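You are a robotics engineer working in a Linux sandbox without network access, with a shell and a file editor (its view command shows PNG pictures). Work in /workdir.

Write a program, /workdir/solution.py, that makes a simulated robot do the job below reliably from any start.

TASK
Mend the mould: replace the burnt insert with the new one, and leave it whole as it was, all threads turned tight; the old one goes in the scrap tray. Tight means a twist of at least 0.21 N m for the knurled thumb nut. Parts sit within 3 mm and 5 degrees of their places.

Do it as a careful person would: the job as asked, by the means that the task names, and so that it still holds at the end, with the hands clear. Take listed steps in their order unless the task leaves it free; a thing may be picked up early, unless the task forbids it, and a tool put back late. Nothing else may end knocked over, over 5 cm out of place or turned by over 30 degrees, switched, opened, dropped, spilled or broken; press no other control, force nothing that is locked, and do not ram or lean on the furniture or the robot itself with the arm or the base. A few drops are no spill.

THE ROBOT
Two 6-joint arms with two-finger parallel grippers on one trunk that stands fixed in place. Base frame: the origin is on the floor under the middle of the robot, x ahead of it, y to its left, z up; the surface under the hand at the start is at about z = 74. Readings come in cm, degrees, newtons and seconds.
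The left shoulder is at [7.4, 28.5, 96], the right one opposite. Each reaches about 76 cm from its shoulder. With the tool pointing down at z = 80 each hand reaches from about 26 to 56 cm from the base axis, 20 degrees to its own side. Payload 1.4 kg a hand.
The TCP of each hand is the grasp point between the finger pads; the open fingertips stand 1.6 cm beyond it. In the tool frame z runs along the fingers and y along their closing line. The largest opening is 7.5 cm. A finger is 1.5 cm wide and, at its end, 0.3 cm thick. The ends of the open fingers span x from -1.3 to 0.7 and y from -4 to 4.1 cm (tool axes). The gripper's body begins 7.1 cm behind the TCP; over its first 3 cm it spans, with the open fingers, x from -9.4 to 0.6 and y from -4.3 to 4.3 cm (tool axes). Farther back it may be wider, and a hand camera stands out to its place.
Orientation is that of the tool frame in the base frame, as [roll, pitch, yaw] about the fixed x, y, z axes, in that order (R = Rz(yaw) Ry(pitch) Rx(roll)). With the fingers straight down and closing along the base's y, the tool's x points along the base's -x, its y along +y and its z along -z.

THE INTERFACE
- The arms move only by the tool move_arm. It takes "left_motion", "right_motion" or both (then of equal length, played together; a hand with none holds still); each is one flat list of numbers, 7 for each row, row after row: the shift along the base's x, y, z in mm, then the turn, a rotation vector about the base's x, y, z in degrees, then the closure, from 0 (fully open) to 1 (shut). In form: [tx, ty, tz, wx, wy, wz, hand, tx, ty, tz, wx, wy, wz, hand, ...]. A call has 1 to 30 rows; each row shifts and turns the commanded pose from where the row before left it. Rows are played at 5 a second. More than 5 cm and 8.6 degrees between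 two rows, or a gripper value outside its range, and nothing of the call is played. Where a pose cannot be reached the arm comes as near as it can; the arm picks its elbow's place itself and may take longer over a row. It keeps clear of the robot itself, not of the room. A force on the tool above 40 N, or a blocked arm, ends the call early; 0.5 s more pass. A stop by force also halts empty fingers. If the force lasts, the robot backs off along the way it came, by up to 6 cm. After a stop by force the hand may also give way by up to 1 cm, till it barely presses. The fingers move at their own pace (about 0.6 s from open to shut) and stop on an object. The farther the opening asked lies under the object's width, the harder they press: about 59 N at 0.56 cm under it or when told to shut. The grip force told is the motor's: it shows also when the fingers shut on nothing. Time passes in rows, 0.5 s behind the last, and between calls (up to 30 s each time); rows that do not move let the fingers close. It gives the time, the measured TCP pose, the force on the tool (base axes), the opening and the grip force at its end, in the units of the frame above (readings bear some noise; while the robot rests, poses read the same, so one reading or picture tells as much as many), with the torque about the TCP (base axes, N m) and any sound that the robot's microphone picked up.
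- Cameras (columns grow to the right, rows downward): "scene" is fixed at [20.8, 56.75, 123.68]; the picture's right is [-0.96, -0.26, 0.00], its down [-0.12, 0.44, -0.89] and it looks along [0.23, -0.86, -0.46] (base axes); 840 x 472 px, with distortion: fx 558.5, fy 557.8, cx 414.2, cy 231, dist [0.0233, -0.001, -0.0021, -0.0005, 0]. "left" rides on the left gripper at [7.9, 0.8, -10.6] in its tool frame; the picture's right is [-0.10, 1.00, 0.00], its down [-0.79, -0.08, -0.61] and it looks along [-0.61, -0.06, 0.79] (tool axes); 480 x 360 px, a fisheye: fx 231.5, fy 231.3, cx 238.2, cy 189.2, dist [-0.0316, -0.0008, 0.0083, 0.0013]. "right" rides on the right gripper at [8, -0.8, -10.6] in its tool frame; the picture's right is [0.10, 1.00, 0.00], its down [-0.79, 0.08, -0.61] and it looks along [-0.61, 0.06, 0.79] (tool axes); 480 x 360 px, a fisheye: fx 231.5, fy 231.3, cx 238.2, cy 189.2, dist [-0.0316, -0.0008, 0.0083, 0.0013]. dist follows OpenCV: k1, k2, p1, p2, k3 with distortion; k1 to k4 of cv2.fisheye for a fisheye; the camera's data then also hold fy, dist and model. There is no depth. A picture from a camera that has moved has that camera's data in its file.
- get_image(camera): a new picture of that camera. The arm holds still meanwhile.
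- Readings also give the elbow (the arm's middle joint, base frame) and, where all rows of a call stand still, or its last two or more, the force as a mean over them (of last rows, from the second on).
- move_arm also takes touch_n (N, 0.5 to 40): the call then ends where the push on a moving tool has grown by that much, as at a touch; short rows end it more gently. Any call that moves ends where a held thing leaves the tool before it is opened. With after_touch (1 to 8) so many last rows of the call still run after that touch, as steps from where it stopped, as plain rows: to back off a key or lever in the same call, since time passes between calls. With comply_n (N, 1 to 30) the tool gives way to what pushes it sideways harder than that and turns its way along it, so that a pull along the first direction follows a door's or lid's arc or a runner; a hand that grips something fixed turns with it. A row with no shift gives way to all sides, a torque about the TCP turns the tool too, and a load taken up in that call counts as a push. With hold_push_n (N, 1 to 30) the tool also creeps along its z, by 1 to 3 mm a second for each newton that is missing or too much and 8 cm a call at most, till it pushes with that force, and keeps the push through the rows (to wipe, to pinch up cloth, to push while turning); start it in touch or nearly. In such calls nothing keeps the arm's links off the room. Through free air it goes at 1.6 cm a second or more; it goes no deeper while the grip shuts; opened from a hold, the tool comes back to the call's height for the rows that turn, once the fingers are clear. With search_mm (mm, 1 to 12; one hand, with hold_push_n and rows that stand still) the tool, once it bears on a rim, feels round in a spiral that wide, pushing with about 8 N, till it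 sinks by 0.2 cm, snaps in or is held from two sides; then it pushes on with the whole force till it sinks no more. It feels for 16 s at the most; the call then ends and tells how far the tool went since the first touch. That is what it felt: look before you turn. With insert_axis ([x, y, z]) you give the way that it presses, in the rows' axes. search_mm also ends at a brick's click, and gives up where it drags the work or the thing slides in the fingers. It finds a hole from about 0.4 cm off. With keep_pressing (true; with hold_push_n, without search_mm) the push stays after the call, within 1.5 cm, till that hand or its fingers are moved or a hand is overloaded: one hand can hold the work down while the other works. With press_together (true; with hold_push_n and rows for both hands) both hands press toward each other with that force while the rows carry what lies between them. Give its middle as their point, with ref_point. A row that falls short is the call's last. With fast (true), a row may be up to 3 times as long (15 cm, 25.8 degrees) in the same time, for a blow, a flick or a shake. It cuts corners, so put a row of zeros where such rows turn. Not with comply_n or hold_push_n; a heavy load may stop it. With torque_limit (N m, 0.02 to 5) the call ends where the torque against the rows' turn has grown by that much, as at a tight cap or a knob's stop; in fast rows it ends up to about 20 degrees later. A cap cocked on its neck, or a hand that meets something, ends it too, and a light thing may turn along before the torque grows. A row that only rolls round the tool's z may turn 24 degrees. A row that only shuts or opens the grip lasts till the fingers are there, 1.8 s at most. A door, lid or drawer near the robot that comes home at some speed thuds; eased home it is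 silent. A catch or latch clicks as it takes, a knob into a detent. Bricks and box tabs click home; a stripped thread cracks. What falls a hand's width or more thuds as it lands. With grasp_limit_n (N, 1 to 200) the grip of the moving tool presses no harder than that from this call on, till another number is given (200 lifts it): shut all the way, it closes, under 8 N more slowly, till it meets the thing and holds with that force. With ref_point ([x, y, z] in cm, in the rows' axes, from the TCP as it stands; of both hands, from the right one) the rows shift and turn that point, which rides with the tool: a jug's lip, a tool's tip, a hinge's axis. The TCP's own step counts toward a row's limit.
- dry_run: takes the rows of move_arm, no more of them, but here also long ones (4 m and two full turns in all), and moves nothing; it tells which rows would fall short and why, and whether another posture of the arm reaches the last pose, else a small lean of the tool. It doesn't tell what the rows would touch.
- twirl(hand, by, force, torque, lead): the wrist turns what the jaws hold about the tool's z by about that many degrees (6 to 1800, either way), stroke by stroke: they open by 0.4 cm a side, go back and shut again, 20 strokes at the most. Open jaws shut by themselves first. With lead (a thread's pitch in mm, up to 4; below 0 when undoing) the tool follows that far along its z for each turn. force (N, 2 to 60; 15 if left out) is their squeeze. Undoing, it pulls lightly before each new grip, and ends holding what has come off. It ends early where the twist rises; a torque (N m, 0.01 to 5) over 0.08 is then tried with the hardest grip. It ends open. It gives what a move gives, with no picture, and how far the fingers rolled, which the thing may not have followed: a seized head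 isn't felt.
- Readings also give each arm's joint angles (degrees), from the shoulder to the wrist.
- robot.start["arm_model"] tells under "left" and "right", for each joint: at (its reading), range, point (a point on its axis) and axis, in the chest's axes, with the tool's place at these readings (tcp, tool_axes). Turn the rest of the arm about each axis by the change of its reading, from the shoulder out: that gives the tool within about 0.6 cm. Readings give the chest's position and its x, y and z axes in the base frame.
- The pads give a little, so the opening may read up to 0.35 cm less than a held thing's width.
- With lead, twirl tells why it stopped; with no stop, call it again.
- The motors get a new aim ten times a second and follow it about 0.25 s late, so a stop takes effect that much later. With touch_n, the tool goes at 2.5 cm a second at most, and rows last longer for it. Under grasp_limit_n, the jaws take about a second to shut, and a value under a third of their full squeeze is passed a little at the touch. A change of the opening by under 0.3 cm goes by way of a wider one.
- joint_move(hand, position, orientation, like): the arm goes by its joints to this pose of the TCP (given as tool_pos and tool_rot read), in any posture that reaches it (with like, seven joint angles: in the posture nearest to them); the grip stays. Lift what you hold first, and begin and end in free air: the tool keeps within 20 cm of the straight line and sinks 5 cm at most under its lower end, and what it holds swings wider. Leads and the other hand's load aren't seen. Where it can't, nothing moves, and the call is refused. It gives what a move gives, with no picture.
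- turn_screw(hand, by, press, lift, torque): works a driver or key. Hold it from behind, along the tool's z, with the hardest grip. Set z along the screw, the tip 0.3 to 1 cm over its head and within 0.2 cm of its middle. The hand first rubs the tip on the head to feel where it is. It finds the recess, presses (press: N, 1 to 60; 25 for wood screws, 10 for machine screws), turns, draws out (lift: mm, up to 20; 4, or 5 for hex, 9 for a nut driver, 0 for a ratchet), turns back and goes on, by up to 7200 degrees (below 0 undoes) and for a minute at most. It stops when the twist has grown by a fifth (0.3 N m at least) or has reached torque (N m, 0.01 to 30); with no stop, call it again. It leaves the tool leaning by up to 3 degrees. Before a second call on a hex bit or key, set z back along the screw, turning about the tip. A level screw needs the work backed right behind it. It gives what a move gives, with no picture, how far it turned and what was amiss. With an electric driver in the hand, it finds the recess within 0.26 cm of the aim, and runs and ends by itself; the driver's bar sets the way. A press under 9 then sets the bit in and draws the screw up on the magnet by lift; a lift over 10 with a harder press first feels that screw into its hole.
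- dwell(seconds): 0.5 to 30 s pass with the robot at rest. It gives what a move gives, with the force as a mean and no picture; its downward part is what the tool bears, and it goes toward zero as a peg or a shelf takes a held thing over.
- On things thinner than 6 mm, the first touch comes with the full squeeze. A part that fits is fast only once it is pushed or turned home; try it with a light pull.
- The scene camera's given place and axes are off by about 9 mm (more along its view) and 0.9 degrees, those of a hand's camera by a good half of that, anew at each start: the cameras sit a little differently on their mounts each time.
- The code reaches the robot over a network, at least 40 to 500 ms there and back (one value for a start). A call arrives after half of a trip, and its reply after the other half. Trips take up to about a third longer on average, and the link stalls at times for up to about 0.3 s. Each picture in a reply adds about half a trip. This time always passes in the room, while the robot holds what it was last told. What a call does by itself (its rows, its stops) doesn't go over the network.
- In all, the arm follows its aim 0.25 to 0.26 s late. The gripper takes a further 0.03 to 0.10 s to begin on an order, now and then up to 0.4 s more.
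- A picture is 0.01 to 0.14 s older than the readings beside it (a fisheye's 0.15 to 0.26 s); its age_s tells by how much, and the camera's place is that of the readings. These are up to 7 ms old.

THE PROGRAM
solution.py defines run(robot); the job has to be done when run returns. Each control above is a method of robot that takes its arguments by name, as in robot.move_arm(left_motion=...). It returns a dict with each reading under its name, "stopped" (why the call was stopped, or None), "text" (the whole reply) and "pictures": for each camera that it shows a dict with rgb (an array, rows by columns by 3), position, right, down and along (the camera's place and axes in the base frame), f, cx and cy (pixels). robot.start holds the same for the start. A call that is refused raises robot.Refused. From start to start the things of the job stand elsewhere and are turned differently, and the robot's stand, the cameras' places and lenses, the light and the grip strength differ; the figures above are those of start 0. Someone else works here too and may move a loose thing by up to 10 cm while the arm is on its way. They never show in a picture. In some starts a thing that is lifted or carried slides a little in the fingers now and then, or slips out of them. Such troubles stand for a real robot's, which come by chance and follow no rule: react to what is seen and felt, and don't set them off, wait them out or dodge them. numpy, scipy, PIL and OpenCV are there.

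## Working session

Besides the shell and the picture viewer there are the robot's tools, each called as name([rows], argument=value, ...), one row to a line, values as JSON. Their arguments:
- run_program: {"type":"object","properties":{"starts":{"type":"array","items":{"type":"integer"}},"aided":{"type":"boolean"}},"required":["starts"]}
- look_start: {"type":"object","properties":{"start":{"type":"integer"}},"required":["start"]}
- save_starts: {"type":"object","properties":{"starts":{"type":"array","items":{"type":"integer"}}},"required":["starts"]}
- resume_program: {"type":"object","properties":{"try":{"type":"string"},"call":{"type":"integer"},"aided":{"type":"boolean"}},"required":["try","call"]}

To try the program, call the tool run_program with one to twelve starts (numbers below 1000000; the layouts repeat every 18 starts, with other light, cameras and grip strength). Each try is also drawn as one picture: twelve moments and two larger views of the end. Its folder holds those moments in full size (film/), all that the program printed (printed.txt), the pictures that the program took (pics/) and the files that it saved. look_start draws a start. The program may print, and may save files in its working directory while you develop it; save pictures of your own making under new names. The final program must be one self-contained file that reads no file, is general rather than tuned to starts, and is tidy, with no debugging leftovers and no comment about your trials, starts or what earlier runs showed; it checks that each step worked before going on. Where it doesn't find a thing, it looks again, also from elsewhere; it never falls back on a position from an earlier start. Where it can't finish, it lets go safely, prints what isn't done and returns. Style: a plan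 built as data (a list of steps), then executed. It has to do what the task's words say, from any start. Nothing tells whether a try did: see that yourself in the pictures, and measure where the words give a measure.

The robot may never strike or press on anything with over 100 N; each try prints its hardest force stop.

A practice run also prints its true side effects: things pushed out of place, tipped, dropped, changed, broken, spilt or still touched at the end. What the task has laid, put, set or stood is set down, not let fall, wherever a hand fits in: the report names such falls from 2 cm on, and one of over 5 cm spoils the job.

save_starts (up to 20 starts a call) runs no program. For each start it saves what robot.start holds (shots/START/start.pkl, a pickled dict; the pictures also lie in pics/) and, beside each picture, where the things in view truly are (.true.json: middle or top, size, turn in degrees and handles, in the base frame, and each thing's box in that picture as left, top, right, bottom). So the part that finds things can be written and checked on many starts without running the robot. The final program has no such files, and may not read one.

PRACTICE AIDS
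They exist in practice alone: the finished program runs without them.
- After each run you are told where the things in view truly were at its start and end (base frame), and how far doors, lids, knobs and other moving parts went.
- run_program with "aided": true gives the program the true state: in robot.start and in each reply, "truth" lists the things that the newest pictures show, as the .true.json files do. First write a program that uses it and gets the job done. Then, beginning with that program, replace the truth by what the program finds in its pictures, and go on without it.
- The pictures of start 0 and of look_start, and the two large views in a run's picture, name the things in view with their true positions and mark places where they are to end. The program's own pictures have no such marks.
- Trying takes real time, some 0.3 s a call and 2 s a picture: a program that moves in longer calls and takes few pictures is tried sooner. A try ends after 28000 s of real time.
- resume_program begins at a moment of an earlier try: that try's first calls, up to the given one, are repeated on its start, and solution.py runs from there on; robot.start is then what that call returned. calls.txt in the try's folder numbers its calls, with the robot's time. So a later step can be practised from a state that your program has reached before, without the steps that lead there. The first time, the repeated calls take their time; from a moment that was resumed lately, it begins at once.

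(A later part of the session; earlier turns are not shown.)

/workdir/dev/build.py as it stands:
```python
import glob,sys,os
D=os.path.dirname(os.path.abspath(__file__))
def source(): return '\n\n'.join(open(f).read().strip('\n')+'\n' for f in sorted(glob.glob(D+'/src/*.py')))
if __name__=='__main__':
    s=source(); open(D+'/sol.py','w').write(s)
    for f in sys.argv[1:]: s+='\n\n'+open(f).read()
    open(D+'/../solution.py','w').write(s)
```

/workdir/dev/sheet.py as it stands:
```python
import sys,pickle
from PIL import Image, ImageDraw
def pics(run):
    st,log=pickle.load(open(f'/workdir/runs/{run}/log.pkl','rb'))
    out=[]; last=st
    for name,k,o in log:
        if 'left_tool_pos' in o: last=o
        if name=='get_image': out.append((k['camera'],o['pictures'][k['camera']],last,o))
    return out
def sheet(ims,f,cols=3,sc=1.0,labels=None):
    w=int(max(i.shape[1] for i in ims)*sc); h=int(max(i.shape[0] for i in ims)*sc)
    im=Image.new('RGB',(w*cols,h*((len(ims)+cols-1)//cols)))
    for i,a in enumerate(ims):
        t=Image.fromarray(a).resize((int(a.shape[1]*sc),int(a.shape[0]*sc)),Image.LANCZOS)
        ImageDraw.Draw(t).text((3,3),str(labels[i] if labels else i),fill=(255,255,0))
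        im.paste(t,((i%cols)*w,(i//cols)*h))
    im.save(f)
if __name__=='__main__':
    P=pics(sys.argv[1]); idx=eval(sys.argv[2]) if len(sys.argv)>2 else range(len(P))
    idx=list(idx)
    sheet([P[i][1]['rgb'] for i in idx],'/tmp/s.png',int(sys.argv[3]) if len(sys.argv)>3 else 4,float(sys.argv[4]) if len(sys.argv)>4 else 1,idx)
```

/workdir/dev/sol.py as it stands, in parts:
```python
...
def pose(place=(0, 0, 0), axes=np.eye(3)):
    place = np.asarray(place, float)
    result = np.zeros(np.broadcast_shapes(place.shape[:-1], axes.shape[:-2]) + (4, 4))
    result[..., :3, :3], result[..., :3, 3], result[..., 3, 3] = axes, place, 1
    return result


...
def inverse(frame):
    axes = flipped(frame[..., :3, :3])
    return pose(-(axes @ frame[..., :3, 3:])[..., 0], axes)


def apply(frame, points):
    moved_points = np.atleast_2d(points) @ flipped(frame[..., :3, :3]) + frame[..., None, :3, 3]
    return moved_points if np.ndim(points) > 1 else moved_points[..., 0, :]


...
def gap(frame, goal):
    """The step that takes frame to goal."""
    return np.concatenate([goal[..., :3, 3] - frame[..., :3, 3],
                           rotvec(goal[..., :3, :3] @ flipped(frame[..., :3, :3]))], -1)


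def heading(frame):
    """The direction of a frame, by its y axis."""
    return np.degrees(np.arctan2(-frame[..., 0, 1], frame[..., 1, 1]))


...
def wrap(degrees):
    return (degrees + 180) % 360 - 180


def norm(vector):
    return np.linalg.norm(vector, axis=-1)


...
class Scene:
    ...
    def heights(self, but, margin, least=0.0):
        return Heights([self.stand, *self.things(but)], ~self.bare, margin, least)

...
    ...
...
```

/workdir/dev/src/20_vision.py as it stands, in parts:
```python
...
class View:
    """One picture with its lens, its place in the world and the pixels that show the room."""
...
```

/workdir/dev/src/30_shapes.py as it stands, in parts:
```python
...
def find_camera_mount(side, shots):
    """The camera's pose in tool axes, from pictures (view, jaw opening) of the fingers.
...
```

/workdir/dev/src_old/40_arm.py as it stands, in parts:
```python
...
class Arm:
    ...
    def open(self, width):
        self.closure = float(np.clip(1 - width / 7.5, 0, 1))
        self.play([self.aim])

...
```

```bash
                self.locate(view, thing)

    def measure_hold(self, view, arm):
        """See how the load lies between the fingers, where it can only slide and swing. True if seen."""
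        thing, tool, eye = arm.load, inverse(arm.mount) @ np.eye(4), view.eye
        view.eye = arm.mount
        x, z, swing = grid(span(0.9, 0.15), span(0.9, 0.15), span(15, 3)).T
        edges = thing.shape.visible(arm.hold, arm.mount[:3, 3])
        best = Fit(None)
        for start in [arm.hold] + [frame for _, frame in best_poses(
                view, edges, shift(x, 0, z) @ turn(1, swing) @ arm.hold, 1.2, 2)]:
            fit = fit_edges([(view, lambda frame: thing.shape.visible(frame, arm.mount[:3, 3]))],
                            start, arm.hold, (0.5, 0.15, 0.5, 1.0, 6, 1.0), (3, 2, 1.5))
            best = max(best, fit, key=lambda fit: fit.merit)
        view.eye = eye
        if best.share > 0.55:
            arm.hold = best.pose
        return best.share > 0.55

    def measure_rise(self, view, thing):
        """The step from a part's home in the mould to where the view shows it, or None."""
        home = self.mould.pose @ thing.home
        edges = thing.shape.visible(home, view.eye[:3, 3], self.things([thing]))
        starts = [frame for _, frame in best_poses(view, edges, shift(z=np.arange(-0.2, 2.2, 0.05)) @ home, 1.2, 3)]
        fit = self.best_fit(view, thing, starts, (0.06, 0.06, 0.5, 1.5, 1.5, 1.5))
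        return gap(home, fit.pose) if fit.share > 0.55 else None
E
sed -i 's/thing, tool, eye = arm.load, inverse(arm.mount) @ np.eye(4), view.eye/thing, eye = arm.load, view.eye/' src/50_scene.py
cat > src/60_moves.py <<'E'
# ---------------------------------------------------------------- handling

Leg = namedtuple("Leg", "cost arm source grip goal")
Swing = namedtuple("Swing", "arm grip low high")
HOVER, PLAY, SQUEEZE = 3.2, 1.5, 0.8


class Worker:
    """Looks at the bench, and moves things on it with either arm."""

    def __init__(self, robot):
        self.link = Link(robot)
        self.arms = [Arm(self.link, side) for side in ("right", "left")]
        self.scene = Scene()

    # ---- looking

    def look(self, arm):
        """Take a picture and learn from it: the arm's true pose, its hold, the table, loose things."""
        scene, view = self.scene, arm.view()
        if arm.load:
            view.hold_seen = scene.measure_hold(view, arm)
            arm.load.pose = arm.tool @ arm.hold
        if scene.mould.pose is None:
            fit = scene.find_mould(view)
            if fit:
                place = fit.pose[:3, 3] + 0.0
                level = shift(*arm.tool[:3, 3]) @ pose(axes=(spin(heading(fit.pose)) @ inverse(fit.pose))[:3, :3])
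                place = apply(level, place - arm.tool[:3, 3])
                scene.set_mould(shift(place[0], place[1], TABLE_Z) @ spin(heading(fit.pose)))
        else:
            fit = scene.sight_mould(view)
        view.sure = fit is not None
        if fit:
            tool = scene.mould.pose @ inverse(fit.pose) @ arm.tool
            lever = np.eye(6)
            lever[:3, 3:] = np.cross(np.eye(3), tool[:3, 3] - scene.mould.pose[:3, 3]).T * RAD
            arm.misreading.learn(arm.joints, gap(arm.reading, tool), 4 * lever @ fit.spread @ lever.T)
            view.eye = arm.tool @ arm.mount
            if arm.load:
                arm.load.pose = arm.tool @ arm.hold
            if scene.burnt.home is None:
                scene.spot_burnt(view)
        if len(arm.misreading.seen) > 0:
            scene.keep_track(view, arm.load)
            scene.map_table(view, arm.load)
        return view

    def tour(self, arm, enough):
        """Look from above at the arm's side of the bench till enough() holds."""
        self.make_way(arm)
        arm.play([FULL_OPENING])
        for x, y, yaw, tilt in ((46, 10, 20, 6), (34, 8, 15, -5), (28, 30, 0, -12), (42, 44, 0, 0), (52, 28, 0, 15)):
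            self.travel(arm, shift(x, y * arm.outward, TABLE_Z + 22) @ hand_down(-yaw * arm.outward, tilt))
            self.look(arm)
            if enough():
                return True
        return False

    def find(self, thing):
        if thing.pose is None and not any(self.tour(arm, lambda: thing.pose is not None) for arm in self.arms):
            raise Trouble(f"the {thing.name} is nowhere to be seen")

    # ---- moving the arms

    def travel(self, arm, goal):
        """Go to a pose on a way that keeps the hand and its load above everything."""
        start = arm.tool
        yaws = [arm.chain.bearing(frame) + arm.chain.roll(frame) for frame in (start, goal)]
        first, last = (spin(-yaw)[:3, :3] @ frame[:3, :3] for yaw, frame in zip(yaws, (start, goal)))
        tilting, way = rotvec(last @ first.T), goal[:3, 3] - start[:3, 3]
        count = int(max(norm(way) / 1.0, (abs(yaws[1] - yaws[0]) + norm(tilting)) / 2.5, 1))
        share = np.linspace(0, 1, count + 1)[:, None]
        path = shift(*(start[:3, 3] + share * way).T) @ spin(yaws[0] + share[:, 0] * (yaws[1] - yaws[0])) @ pose(
            axes=rot(share * tilting) @ first)
        points = hand_points(arm.opening)
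        if arm.load:
            points = np.vstack([points, apply(arm.hold, arm.load.shape.points)])
        if self.scene.bare.any():
            room = self.scene.heights([arm.load], 1.5, 3.5).headroom(apply(path, points))
            top = min((path[:, 2, 3] - room).max() + 1.6, TABLE_Z + 22)
            path[:, 2, 3] = np.maximum(path[:, 2, 3], top)
        aims = arm.aims([*path[:-1:2 if arm.load else 3], path[-1], goal])
        arm.move(aims, 2.2 if arm.load else 3.5)
        miss = gap(nudged(arm.reading, arm.lead), arm.aim)
        if norm(miss[:3]) > 2.0 or norm(miss[3:]) > 5:
            arm.aim, arm.lead = arm.reading, np.zeros(6)
            arm.move(aims[-1:], 1.5)

    def rise(self, arm, height, pace=1.0):
        arm.move([shift(z=height) @ arm.aim], pace)

    def rest(self, arm):
        goal = shift(27, 34 * arm.outward, TABLE_Z + 24) @ hand_down()
        if norm(gap(arm.tool, goal)[:3]) > 4:
            self.travel(arm, goal)

    def make_way(self, arm):
        for other in self.arms:
            if other is not arm:
                self.rest(other)

    # ---- choosing hands, grips and places

    def effort(self, arm, thing, frames, grips):
        """How awkward each grip is with the thing at each frame; infinite where it cannot be done."""
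        tools = combined(frames, grips)
        effort = np.full(len(tools), np.inf)
        heights = self.scene.heights([thing], 0.25)
        room = heights.headroom(apply(tools, hand_points(thing.shape.width + PLAY)))
        free = np.flatnonzero((room > 0.1) & (lean(tools) > 120))
        if len(free):
            slack = np.minimum(arm.slack(tools[free]), arm.slack(shift(z=HOVER + 1) @ tools[free]) + 1)
            tilt = -np.degrees(np.arcsin(tools[free, 2, 0]))
            effort[free] = np.where(slack > 3, np.maximum(16 - slack, 0) + 0.15 * np.abs(tilt - 8), np.inf)
        return effort.reshape(-1, len(grips))

    def parking(self, thing, near, yaws, count=40):
        """Bare places on the table for a thing, with the cost of each: roomy and near is best."""
        places = shift(*grid(np.arange(26, 60, 2), np.arange(-50, 41, 2)).T, TABLE_Z)
        frames = combined(places, spin(np.array(yaws, float)))
        room = self.scene.heights([thing], 0).elbowroom(apply(frames, thing.shape.points))
        cost = 0.25 * norm(frames[:, :2, 3] - near[:2, 3]) + 2.5 * np.maximum(4.5 - room, 0)
        order = [i for i in np.argsort(cost) if room[i] > 1.2][:count * len(yaws)]
        return frames[order], cost[order]

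    def route(self, thing, goals, costs=0.0, arms=None, grips=None):
        """The next leg that takes a thing to one of the goals: straight there, or else to a place on
        the table from which another hand or grip can go on."""
        shape = thing.shape
        arms, grips = arms or self.arms, shape.grips if grips is None else grips
        sources, turned = thing.pose @ shape.alike, 0.05 * np.abs(heading(shape.alike))

        def best_leg(arms, grips, goals, costs):
            best = Leg(np.inf, None, None, None, None)
            for arm in arms:
                taking = self.effort(arm, thing, sources, grips) + turned[:, None]
                usable = np.flatnonzero(np.isfinite(taking).any(0))
                if len(usable) and len(goals):
                    total = taking.min(0)[usable] + self.effort(arm, thing, goals, grips[usable]) + costs[:, None]
                    goal, grip = np.unravel_index(total.argmin(), total.shape)
                    if total[goal, grip] < best.cost:
                        source = sources[taking[:, usable[grip]].argmin()]
                        best = Leg(total[goal, grip], arm, source, grips[usable[grip]], goals[goal])
            return best

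        goals = np.reshape(goals, (-1, 4, 4))
        leg = best_leg(arms, grips, goals, np.zeros(len(goals)) + costs)
        if leg.cost < np.inf:
            return leg, True
        stops, costs = self.parking(thing, (thing.pose + goals[0]) / 2, np.arange(0, 360, 30), 60)
        costs = costs + np.min([(self.effort(arm, thing, stops, grips) + self.effort(arm, thing, goals, grips).min(0))
                                .min(1) for arm in arms], 0)
        leg = best_leg(self.arms, shape.grips, stops, costs)
        if leg.cost == np.inf:
            raise Trouble(f"no hand can move the {thing.name} from where it is")
        return leg, False

    # ---- taking and putting

    def approach(self, arm, thing, grip):
        """Bring the open fingers round a thing, looking at it from just above first."""
        self.make_way(arm)
        arm.play([thing.shape.width + PLAY])
        planned = thing.pose
        self.travel(arm, shift(z=HOVER) @ planned @ grip)
        for attempt in range(5):
            if attempt:
                arm.settle(shift(z=HOVER) @ thing.pose @ grip)
            view = self.look(arm)
            if not thing.fitted:
                if not self.scene.locate(view, thing):
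                    thing.pose = None
                    raise Trouble(f"the {thing.name} is not where it was")
                alike = thing.pose @ thing.shape.alike
                if thing.shape is NUT:
                    alike = thing.pose @ spin(heading(inverse(thing.pose) @ planned))[None]
                change = gap(planned, alike)
                thing.pose, change = alike[norm(change[:, 3:]).argmin()], change[norm(change[:, 3:]).argmin()]
                if norm(change[:3]) > 2.5 or norm(change[3:]) > 15:
                    raise Trouble(f"the {thing.name} has been moved")
            miss = gap(arm.tool, shift(z=HOVER) @ thing.pose @ grip)
            if attempt and norm(miss[:2]) < 0.18 and norm(miss[3:]) < 1.0:
                break
        down = arm.aims(shift(z=np.linspace(HOVER, 0, 9)) @ thing.pose @ grip)
        arm.move([*down, *nudged(down[-1], circling(0.3, 6, 4))], 0.6)
        miss = gap(arm.tool, thing.pose @ grip)
        if norm(miss[:3]) > 0.6:
            raise Trouble(f"the fingers met something on the way down to the {thing.name}")

    def clasp(self, arm, thing):
        arm.move([thing.shape.width - SQUEEZE])
        if abs(arm.width + 0.1 - thing.shape.width) > 0.4:
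            raise Trouble(f"the fingers did not close on the {thing.name}")

    def lift(self, arm, thing, grip, height):
        """Carry the clasped thing straight up."""
        arm.load, arm.hold, thing.fitted = thing, inverse(grip), False
        up = arm.aims(shift(z=np.linspace(0, height, 9)) @ thing.pose @ grip)
        arm.move(nudged(up, circling(0.2, 8, 4)), 0.6)
        if gap(arm.tool, shift(z=height) @ thing.pose @ grip)[2] > 1.3:
            raise Trouble(f"the {thing.name} does not come up")
        self.look(arm)

    def take(self, arm, thing, grip):
        self.approach(arm, thing, grip)
        self.clasp(arm, thing)
        self.lift(arm, thing, grip, HOVER if thing.fitted else 2.0)

    def lower(self, arm, goal, radius=0.3, rows=6, per_turn=4):
        """Lower the load towards its pose goal, circling, till it bears. Tells how high it stays."""
        height = gap(goal, arm.tool @ arm.hold)[2]
        while True:
            levels = np.maximum(height - 0.3 * np.arange(1, rows + 2), height - 0.75)
            steps = circling(radius, rows, per_turn)
            steps[:, 5] = 1.5 * radius * np.sin(np.linspace(0, 2 * np.pi * rows / (1.6 * per_turn), rows + 1))
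            steps[-1, 5] = 0
            arm.move(nudged(arm.aims(shift(z=levels) @ goal @ inverse(arm.hold)), steps), 0.8)
            before, height = height, gap(goal, arm.tool @ arm.hold)[2]
            if before - height < 0.3 or height < -1.5:
                return height

    def let_go(self, arm):
        thing, arm.load = arm.load, None
        thing.pose = arm.tool @ arm.hold
        eased = nudged(arm.reading, arm.lead * (1, 1, 0, 1, 1, 1))
        arm.move([eased, thing.shape.width + PLAY, shift(z=HOVER) @ eased], 1.0)
        return self.look(arm)

    def set_down(self, arm, goal):
        """Stand the load on the table or in the tray."""
        thing, on_table = arm.load, goal[2, 3] < TABLE_Z + 0.1
        self.travel(arm, shift(z=4.5) @ goal @ inverse(arm.hold))
        view = self.look(arm)
        if on_table and not self.scene.vacant(view, thing, goal):
            raise Trouble(f"the place for the {thing.name} is taken")
        arm.move(arm.aims(shift(z=1.0) @ goal @ inverse(arm.hold)), 0.8)
        if self.lower(arm, goal, 0.1, 3) > 1.0:
            self.rise(arm, 2.0)
            raise Trouble(f"something is in the way under the {thing.name}")
        self.scene.locate(self.let_go(arm), thing)

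    def seat(self, arm, goal, entry):
        """Work the load into its place; entry is how much higher it stays if it misses that."""
        thing = arm.load
        self.travel(arm, shift(z=entry + 1.6) @ goal @ inverse(arm.hold))
        self.look(arm)
        for attempt in range(4):
            for _ in range(4):
                arm.settle(shift(z=entry + 0.55) @ goal @ inverse(arm.hold), 0.08)
                view = self.look(arm)
                miss = gap(thing.pose, shift(z=entry + 0.55) @ goal)
                if norm(miss[:2]) < 0.1 and norm(miss[3:]) < 0.7:
                    break
            if not (view.sure and view.hold_seen):
                raise Trouble(f"the {thing.name} cannot be seen well enough in the fingers")
            for radius, rows, per_turn in ((0.3, 6, 4), (0.45, 20, 7), (0.7, 28, 8)):
                if self.lower(arm, goal, radius, rows, per_turn) < 0.15 + 0.1 * entry:
                    self.look(arm)
                    miss = gap(goal, thing.pose)
                    if norm(miss[:2]) < 0.25 and miss[2] < 0.15 + 0.05 * entry:
                        return
            arm.move(arm.aims(shift(z=entry + 0.8) @ goal @ inverse(arm.hold)), 0.6)
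        raise Trouble(f"the {thing.name} does not go into its place")

    def fetch(self, thing, goals, costs=0.0, arms=None, grips=None):
        """Get a thing into a hand that can take it to one of the goals. Gives that leg."""
        for _ in range(4):
            self.find(thing)
            leg, direct = self.route(thing, goals, costs, arms, grips)
            thing.pose = leg.source
            self.take(leg.arm, thing, leg.grip)
            if direct:
                return leg
            self.set_down(leg.arm, leg.goal)
        raise Trouble(f"the {thing.name} cannot be brought within reach")

    def park(self, arm):
        """Stand the load on a bare place nearby."""
        thing = arm.load
        yaws = heading(arm.tool @ arm.hold) + span(90, 15)
        frames, costs = self.parking(thing, arm.tool, yaws)
        costs = costs + self.effort(arm, thing, frames, inverse(arm.hold)[None])[:, 0]
        costs += 0.02 * np.abs(wrap(heading(frames) - yaws.mean()))
        if not np.isfinite(costs).any():
            raise Trouble(f"there is no room for the {thing.name}")
        self.set_down(arm, frames[costs.argmin()])

    def recover(self):
        """After a trouble: set down what is held, open the fingers and get them clear."""
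        for arm in self.arms:
            for _ in range(3):
                try:
                    if arm.load:
                        self.park(arm)
                    elif arm.tool[2, 3] < TABLE_Z + 12:
                        eased = nudged(arm.reading, arm.lead)
                        arm.move([eased, max(arm.opening, arm.width + 1.0), shift(z=HOVER) @ eased], 1.0)
                    break
                except Trouble as trouble:
                    print(f"While getting clear: {trouble}.")
E
cat > src/70_job.py <<'E'
# ---------------------------------------------------------------- the job

RUNNING_TORQUE, TIGHT_TORQUE = 0.2, 0.4


class Mender(Worker):
    """The steps of the job. Each looks at how things stand, so it can be run again after a trouble,
    and raises Trouble unless it has seen that it worked."""

    def survey(self):
        scene = self.scene
        for arm in self.arms[::-1]:
            self.rest(arm)
        for arm in self.arms:
            for y, tilt in ((34, -15), (24, -20), (40, -8)):
                self.travel(arm, shift(27, y * arm.outward, TABLE_Z + 18) @ hand_down(0, tilt))
                if arm.calibrate():
                    break
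            self.rest(arm)
        for arm in self.arms:
            self.tour(arm, lambda: False)
        for thing in (scene.mould, scene.burnt, scene.spare, scene.tray):
            self.find(thing)

    def swing_for(self, nut):
        """The hand and grip that give the longest strokes round a nut's stud, and their ends."""
        home, yaws, best = self.scene.mould.pose @ nut.home, span(180, 5), (0, None)
        for arm in self.arms:
            middle = arm.chain.bearing(home) - heading(home)
            frames = home @ spin(middle + yaws)
            free = np.isfinite(self.effort(arm, nut, shift(z=0.8) @ frames, NUT.grips))
            for grip, usable in zip(NUT.grips, free.T):
                runs = [list(run) for ok, run in itertools.groupby(range(len(yaws)), lambda i: usable[i]) if ok]
                low, high = yaws[max(runs, key=len)][[0, -1]] + (5, -5) if runs else (0, 0)
                low, high = max(low, (low + high) / 2 - 100), min(high, (low + high) / 2 + 100)
                merit = high - low - (180 - lean(grip)) - 0.3 * norm(home[:2, 3] - arm.chain.points[0, :2])
                if merit > best[0]:
                    best = merit, Swing(arm, grip, middle + low, middle + high)
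        if best[1] is None:
            raise Trouble(f"no hand can turn the {nut.name}")
        return best[1]

    def on_stud(self, nut, yaw, rise):
        return self.scene.mould.pose @ nut.home @ shift(z=rise) @ spin(yaw)

    def stroke(self, nut, swing, start, end, rise, follow=True, step=12):
        """The aims of a stroke round the stud, which rises with the thread if it is to follow it."""
        yaws = np.linspace(start, end, int(abs(end - start) / step) + 2)
        rises = rise + (yaws - start) / 360 * PITCH * follow
        return swing.arm.aims(self.on_stud(nut, yaws, rises) @ swing.grip)

    def study(self, nut, swing, yaws):
        """Look at the mould from along the stroke, so that the hand will keep to the stud's axis."""
        for yaw in yaws:
            self.travel(swing.arm, self.on_stud(nut, yaw, HOVER + THREAD_LENGTH) @ swing.grip)
            self.look(swing.arm)

    def check_nut(self, nut, arm):
        """How high the nut stands on its stud, by a new picture."""
        step = self.scene.measure_rise(self.look(arm), nut)
        if step is None:
            nut.pose, nut.fitted = None, False
            raise Trouble(f"the {nut.name} is not on its stud")
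        self.scene.put_home(nut, step[2])
        return step[2]

    def unscrew(self, name):
        nut = self.scene.named(name)
        if not nut.fitted:
            return self.find(nut)
        swing = self.swing_for(nut)
        arm, grip, low, high = swing
        self.make_way(arm)
        arm.play([NUT.width + PLAY])
        self.study(nut, swing, (high, (low + high) / 2, low))
        rise = self.check_nut(nut, arm)
        nut.pose = self.on_stud(nut, low, rise)
        self.approach(arm, nut, grip)
        for count in range(int(12 * 360 / (high - low))):
            self.clasp(arm, nut)
            level, aims = arm.reading[2, 3], self.stroke(nut, swing, low, high, rise + 0.1)
            rise = min(rise + (high - low) / 360 * PITCH, THREAD_LENGTH)
            pull = shift(z=1.2) @ aims[-1]
            arm.move([*aims, pull, pull], 0.6, 13, fast=True)
            nut.pose = self.on_stud(nut, high, rise)
            if arm.reading[2, 3] - level > 0.75:
                nut.pose = shift(z=1.0) @ nut.pose
                self.lift(arm, nut, grip, 2.0)
                return self.park(arm)
            back = self.stroke(nut, swing, high, low, rise, False, 16)
            arm.move([back[0], NUT.width + 1.1, *back[1:], *nudged(back[-1], circling(0.3, 4, 4))], 1.5, 17, fast=True)
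            if count % 3 == 2:
                rise = self.check_nut(nut, arm)
        raise Trouble(f"the {nut.name} does not come off")

    def lay_aside(self, name):
        thing = self.scene.named(name)
        if not thing.fitted:
            return self.find(thing)
        frames, costs = self.parking(thing, thing.pose, heading(thing.pose) + span(60, 15))
        leg = self.fetch(thing, frames, costs + 0.05 * np.abs(wrap(heading(frames) - heading(thing.pose))))
        self.set_down(leg.arm, leg.goal)

    def scrap(self, name):
        thing, tray = self.scene.named(name), self.scene.tray

        def in_tray():
            place = apply(inverse(tray.pose) @ thing.pose, thing.shape.middle)
            return np.abs(place[:2]).max() < 4.7 and place[2] < 3.3

        def places():
            x, y, yaw = grid(span(2, 1), span(2, 1), np.arange(0, 360, 15)).T
            inside = np.abs(apply(shift(x, y) @ spin(yaw), thing.shape.points)[..., :2]).max((1, 2)) < 4.5
            return (tray.pose @ shift(x, y, 0.4) @ spin(yaw))[inside], 1.5 * np.hypot(x, y)[inside]

        self.find(tray)
        self.find(thing)
        if not in_tray():
            leg = self.fetch(thing, *places())
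            self.travel(leg.arm, shift(z=7) @ leg.goal @ inverse(leg.arm.hold))
            if not self.scene.locate(self.look(leg.arm), tray):
                raise Trouble("the scrap tray is not where it was")
            frames, costs = places()
            costs = costs + self.effort(leg.arm, thing, frames, inverse(leg.arm.hold)[None])[:, 0]
            costs += 0.05 * np.abs(wrap(heading(frames) - heading(leg.goal)))
            if not np.isfinite(costs).any():
                raise Trouble("the scrap tray is out of this hand's reach")
            self.set_down(leg.arm, frames[costs.argmin()])
        if thing.pose is None or tray.pose is None or not in_tray():
            raise Trouble(f"the {thing.name} is not in the tray")

    def fit(self, name, entry):
        thing = self.scene.named(name)
        if not thing.fitted:
            leg = self.fetch(thing, self.scene.mould.pose @ thing.home)
            self.seat(leg.arm, leg.goal, entry)
            step = self.scene.measure_rise(self.let_go(leg.arm), thing)
            if step is None or step[2] > 0.25 or norm(step[3:]) > 3:
                raise Trouble(f"the {thing.name} does not sit in its place")
            self.scene.put_home(thing)

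    def screw_on(self, name):
        nut = self.scene.named(name)
        swing = self.swing_for(nut)
        arm, grip, low, high = swing
        if nut.fitted:
            self.make_way(arm)
            arm.play([NUT.width + PLAY])
            self.study(nut, swing, (low, (low + high) / 2, high))
            rise = self.check_nut(nut, arm)
            nut.pose = self.on_stud(nut, high, rise)
            self.approach(arm, nut, grip)
        else:
            rise = THREAD_LENGTH
            self.fetch(nut, self.on_stud(nut, high, rise), arms=[arm], grips=grip[None])
            self.seat(arm, self.on_stud(nut, high, rise), STUD_TIP_Z - NUT_Z - THREAD_LENGTH)
            grip, arm.load = inverse(arm.hold), None
            self.scene.put_home(nut, rise)
        for count in range(int(12 * 360 / (high - low))):
            self.clasp(arm, nut)
            press = 0.4 if rise > THREAD_LENGTH - 0.2 else 0.1
            aims = self.stroke(nut, swing._replace(grip=grip), high, low, rise - press, step=10)
            stopped = arm.play(aims, 0.6, 11, fast=True, torque_limit=RUNNING_TORQUE)
            yaw, grip = low + wrap(heading(arm.tool) - heading(self.on_stud(nut, low, 0)) - 90) + 90, swing.grip
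            rise = max(rise - (high - yaw) / 360 * PITCH, 0)
            if stopped:
                aims = self.stroke(nut, swing, yaw, max(yaw - 40, low), rise, step=3)
                arm.play(aims, 0.6, 3.1, torque_limit=TIGHT_TORQUE)
                twist = arm.read("wrist_torque") @ arm.tool[:3, 2]
                print("twist", twist)
                yaw = low + wrap(heading(arm.tool) - heading(self.on_stud(nut, low, 0)) - 90) + 90
            back = self.stroke(nut, swing, yaw, high, rise, False, 16)
            arm.move([back[0], NUT.width + 1.1, *back[1:], *nudged(back[-1], circling(0.3, 4, 4))], 1.5, 17, fast=True)
            if stopped or count < 2 or count % 3 == 1:
                rise = self.check_nut(nut, arm)
            if stopped and rise < 0.15 and abs(twist) > 0.33:
                return self.rise(arm, HOVER)
        raise Trouble(f"the {nut.name} does not get tight")

    def withdraw(self):
        for arm in self.arms:
            self.rest(arm)


Step = namedtuple("Step", "aim action arguments")
PLAN = [
    Step("find the mould, the new insert and the tray", Mender.survey, ()),
    Step("take off the right nut", Mender.unscrew, ("right nut",)),
    Step("take off the left nut", Mender.unscrew, ("left nut",)),
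    Step("lift off the clamp bar", Mender.lay_aside, ("clamp bar",)),
    Step("put the burnt insert in the scrap tray", Mender.scrap, ("burnt insert",)),
    Step("fit the new insert", Mender.fit, ("new insert", BLOCK_Z - SEAT_Z)),
    Step("put the clamp bar back", Mender.fit, ("clamp bar", STUD_TIP_Z - BAR_Z)),
    Step("screw the left nut tight", Mender.screw_on, ("left nut",)),
    Step("screw the right nut tight", Mender.screw_on, ("right nut",)),
    Step("take the hands away", Mender.withdraw, ()),
]
ATTEMPTS = 6


def carry_out(mender, step):
    for _ in range(ATTEMPTS):
        try:
            step.action(mender, *step.arguments)
            return True
        except Trouble as trouble:
            print(f"Trying to {step.aim}: {trouble}.")
            mender.recover()
    return False


def run(robot):
    mender = Mender(robot)
    for number, step in enumerate(PLAN):
        if not carry_out(mender, step):
            print("Not done: " + "; ".join(left.aim for left in PLAN[number:-1]) + ".")
            carry_out(mender, PLAN[-1])
            return
    print("The mould is mended.")
E
python3 build.py && python3 -c "import sol; print('ok')"
```

```text
ok
```

```bash
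cd /workdir/dev
cat > t2.py <<'E'
import build,pickle,sys,time; exec(build.source())
from sheet import pics,sheet
np.set_printoptions(precision=2,suppress=True,linewidth=200)
class R:
    Refused=RuntimeError
ims=[]
for run in eval(sys.argv[1]):
    st,log=pickle.load(open(f'/workdir/runs/003_start{run}/log.pkl','rb')); P=pics(f'003_start{run}')
    r=R(); r.start=st; m=Mender(r); sc=m.scene
    for arm in m.arms:
        mine=[p for p in P if p[0]==arm.side]; shots=[]
        for cam,pic,last,o in (mine[0],mine[2]):
            m.link.reply=last; v=View(pic); v.eye=inverse(arm.reading)@v.eye; shots.append((v,arm.width))
        arm.mount=find_camera_mount(arm.side,shots).pose
        out=[]
        for cam,pic,last,o in mine[4:]+mine[:1]:
            m.link.reply=last; m.link.view=lambda c:View(pic); t=time.time(); T=arm.tool
            v=m.look(arm); out.append(f"{'+' if v.sure else '-'}{norm(gap(T,arm.tool)[:3]):.1f}/{norm(gap(T,arm.tool)[3:]):.1f}({time.time()-t:.1f}s)")
        print(run,arm.side,*out)
    tr={}
    for o in [st]+[x[2] for x in log]:
        for t in o.get('truth',[]):
            if t['name'] in('clamp bar','scrap tray','burnt insert') or t['name']=='insert' and t['centre'][2]<77: tr[t['name']]=t
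    off=sc.mould.pose[:3,3]-tr['clamp bar']['centre']; off[2]=0
    print('  off',off,round(heading(sc.mould.pose),1),end=' ')
    for th,n in((sc.burnt,'burnt insert'),(sc.spare,'insert'),(sc.tray,'scrap tray')):
        print(th.name,None if th.pose is None else (apply(th.pose,th.shape.middle)-off-tr[n]['centre'],round(wrap(heading(th.pose)-tr[n]['yaw']-90))),end=' ')
    print()
    H=sc.heights([],0).tops; ims.append(cv2.applyColorMap(np.clip((H-74)*18,0,255).astype(np.uint8),cv2.COLORMAP_TURBO)[::-1,::-1,::-1].copy())
sheet(ims,'/tmp/s.png',3,1)
E
python3 t2.py "0,1,2,3,6,7,8,9,13"
```

```text
0 right +0.1/2.0(4.1s) +0.1/0.3(0.2s) +0.4/0.4(0.1s) +0.1/0.2(0.1s) +0.1/0.2(0.1s) +0.1/0.3(0.2s) +0.1/0.4(0.2s) +0.3/0.2(0.1s)
0 left +0.3/2.5(0.2s) +0.2/0.2(0.1s) +0.2/0.3(0.2s) +0.2/0.2(0.1s) +0.5/0.6(0.1s)
  off [-0.14  0.2   0.  ] 0.1 burnt insert (array([ 0.  , -0.01,  0.  ]), 0) new insert (array([ 0.08, -0.08, -0.17]), 0) scrap tray (array([-0.1 ,  0.28, -0.34]), -1) 
1 right +0.0/3.9(3.1s) +0.5/0.4(0.1s) +0.6/0.6(0.1s) +0.2/0.1(0.1s) +0.1/0.4(0.1s) +0.2/0.2(0.1s) +0.3/0.3(0.1s) +0.5/0.5(0.1s)
1 left +1.9/4.8(1.5s) +0.5/0.7(0.1s) +0.2/0.4(0.1s) +0.2/0.2(0.1s) +0.5/1.2(0.1s)
  off [-0.03  0.42  0.  ] -0.7 burnt insert (array([0.  , 0.04, 0.  ]), -1) new insert (array([-0.12,  0.08, -0.16]), -1) scrap tray (array([ 0.49,  0.55, -0.51]), -90) 
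2 right +0.0/1.3(3.5s) +0.5/0.5(0.1s) +0.4/0.7(0.1s) +0.2/0.4(0.1s) +0.1/0.3(0.1s) +0.4/0.4(0.1s) +0.2/0.6(0.1s) +0.5/0.7(0.1s)
2 left +1.2/5.0(0.1s) +0.3/0.9(0.1s) +0.1/0.4(0.1s) +0.2/0.2(0.1s) +0.3/0.9(0.1s)
  off [-0.54  0.59  0.  ] 2.8 burnt insert (array([ 0.  , -0.15,  0.  ]), 3) new insert (array([ 1.31, -0.61, -0.07]), 2) scrap tray (array([-1.15,  0.54, -0.54]), 3) 
3 right +0.0/2.8(2.7s) +0.2/0.1(0.1s) +0.1/0.2(0.1s) +0.1/0.1(0.1s) +0.1/0.3(0.1s) +0.2/0.3(0.1s) +0.3/0.5(0.1s) -0.0/0.0(0.1s)
3 left +1.2/5.5(1.5s) +1.0/2.0(1.0s) +0.5/0.9(0.1s) +0.7/1.0(0.1s) +1.4/2.1(0.1s)
  off [-0.05  0.06  0.  ] -0.1 burnt insert (array([0., 0., 0.]), 0) new insert (array([ 0.05,  0.02, -0.13]), 0) scrap tray (array([ 0.32,  0.58, -0.44]), 0) 
6 right +0.1/3.3(2.8s) +0.3/1.0(0.1s) +0.7/0.6(0.1s) +0.2/0.5(0.1s) +0.2/0.3(0.1s) +0.2/0.2(0.1s) +0.6/0.7(0.1s) +0.6/0.9(0.1s)
6 left +0.9/4.0(1.5s) +0.5/0.9(0.1s) +0.4/0.2(0.1s) +0.2/0.8(0.1s) +1.1/0.6(0.1s)
  off [-0.04  0.53  0.  ] -2.0 burnt insert (array([0.  , 0.11, 0.  ]), -2) new insert (array([-0.75, -0.13, -0.16]), -2) scrap tray (array([ 1.06,  1.26, -0.85]), 88) 
7 right +0.1/0.5(2.4s) +0.4/0.9(0.1s) +0.6/0.5(0.1s) +0.2/0.2(0.1s) +0.2/0.5(0.1s) +0.2/0.2(0.1s) +0.3/0.3(0.1s) +0.5/0.5(0.1s)
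7 left +1.1/6.0(1.2s) +0.4/0.4(0.1s) +0.2/0.2(0.1s) +0.2/0.3(0.1s) +1.0/0.6(0.1s)
  off [0.06 0.04 0.  ] -2.6 burnt insert (array([0.  , 0.14, 0.  ]), -3) new insert (array([ 0.54,  0.83, -0.24]), -2) scrap tray (array([ 1.56,  1.11, -0.51]), 87) 
8 right +0.1/0.9(2.4s) +0.5/0.5(0.1s) +0.4/0.5(0.1s) +0.2/0.4(0.1s) +0.1/0.3(0.1s) +0.4/0.3(0.1s) +0.1/0.4(0.1s) +0.5/0.5(0.1s)
8 left +1.5/3.5(0.1s) +0.2/0.9(0.1s) +0.1/0.5(0.1s) +0.3/0.2(0.1s) +0.5/0.9(0.1s)
  off [-0.66  0.58  0.  ] 3.0 burnt insert (array([ 0.  , -0.16,  0.  ]), 3) new insert (array([ 1.29, -0.34, -0.3 ]), 3) scrap tray (array([-1.05,  1.11, -0.44]), 3) 
9 right +0.1/0.7(2.5s) +0.6/0.6(0.1s) +0.4/0.8(0.1s) +0.3/0.2(0.1s) +0.1/0.3(0.1s) +0.3/0.5(0.1s) +0.2/0.5(0.1s) +0.5/0.5(0.1s)
9 left +1.7/2.6(1.3s) +0.4/1.6(0.1s) +0.1/0.5(0.1s) +0.4/0.4(0.1s) +0.7/0.8(0.1s)
  off [-0.6   0.54  0.  ] 3.2 burnt insert (array([ 0.  , -0.17,  0.  ]), 3) new insert (array([ 1.19, -0.96, -0.14]), 4) scrap tray (array([-1.57,  0.78, -0.46]), 4) 
13 right +0.1/1.9(3.4s) +0.3/0.6(0.1s) +0.5/0.5(0.1s) +0.2/0.2(0.1s) +0.1/0.3(0.1s) +0.2/0.3(0.1s) +0.3/0.4(0.1s) +0.4/0.5(0.1s)
13 left +0.6/4.2(0.1s) +0.4/0.9(0.1s) +0.3/0.6(0.1s) +0.1/0.4(0.1s) +1.1/1.0(0.1s)
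  off [-0.02  0.11  0.  ] -1.9 burnt insert (array([0. , 0.1, 0. ]), -2) new insert (array([ 0.11,  0.51, -0.18]), -2) scrap tray (array([ 1.16,  1.06, -0.56]), 89) 
```

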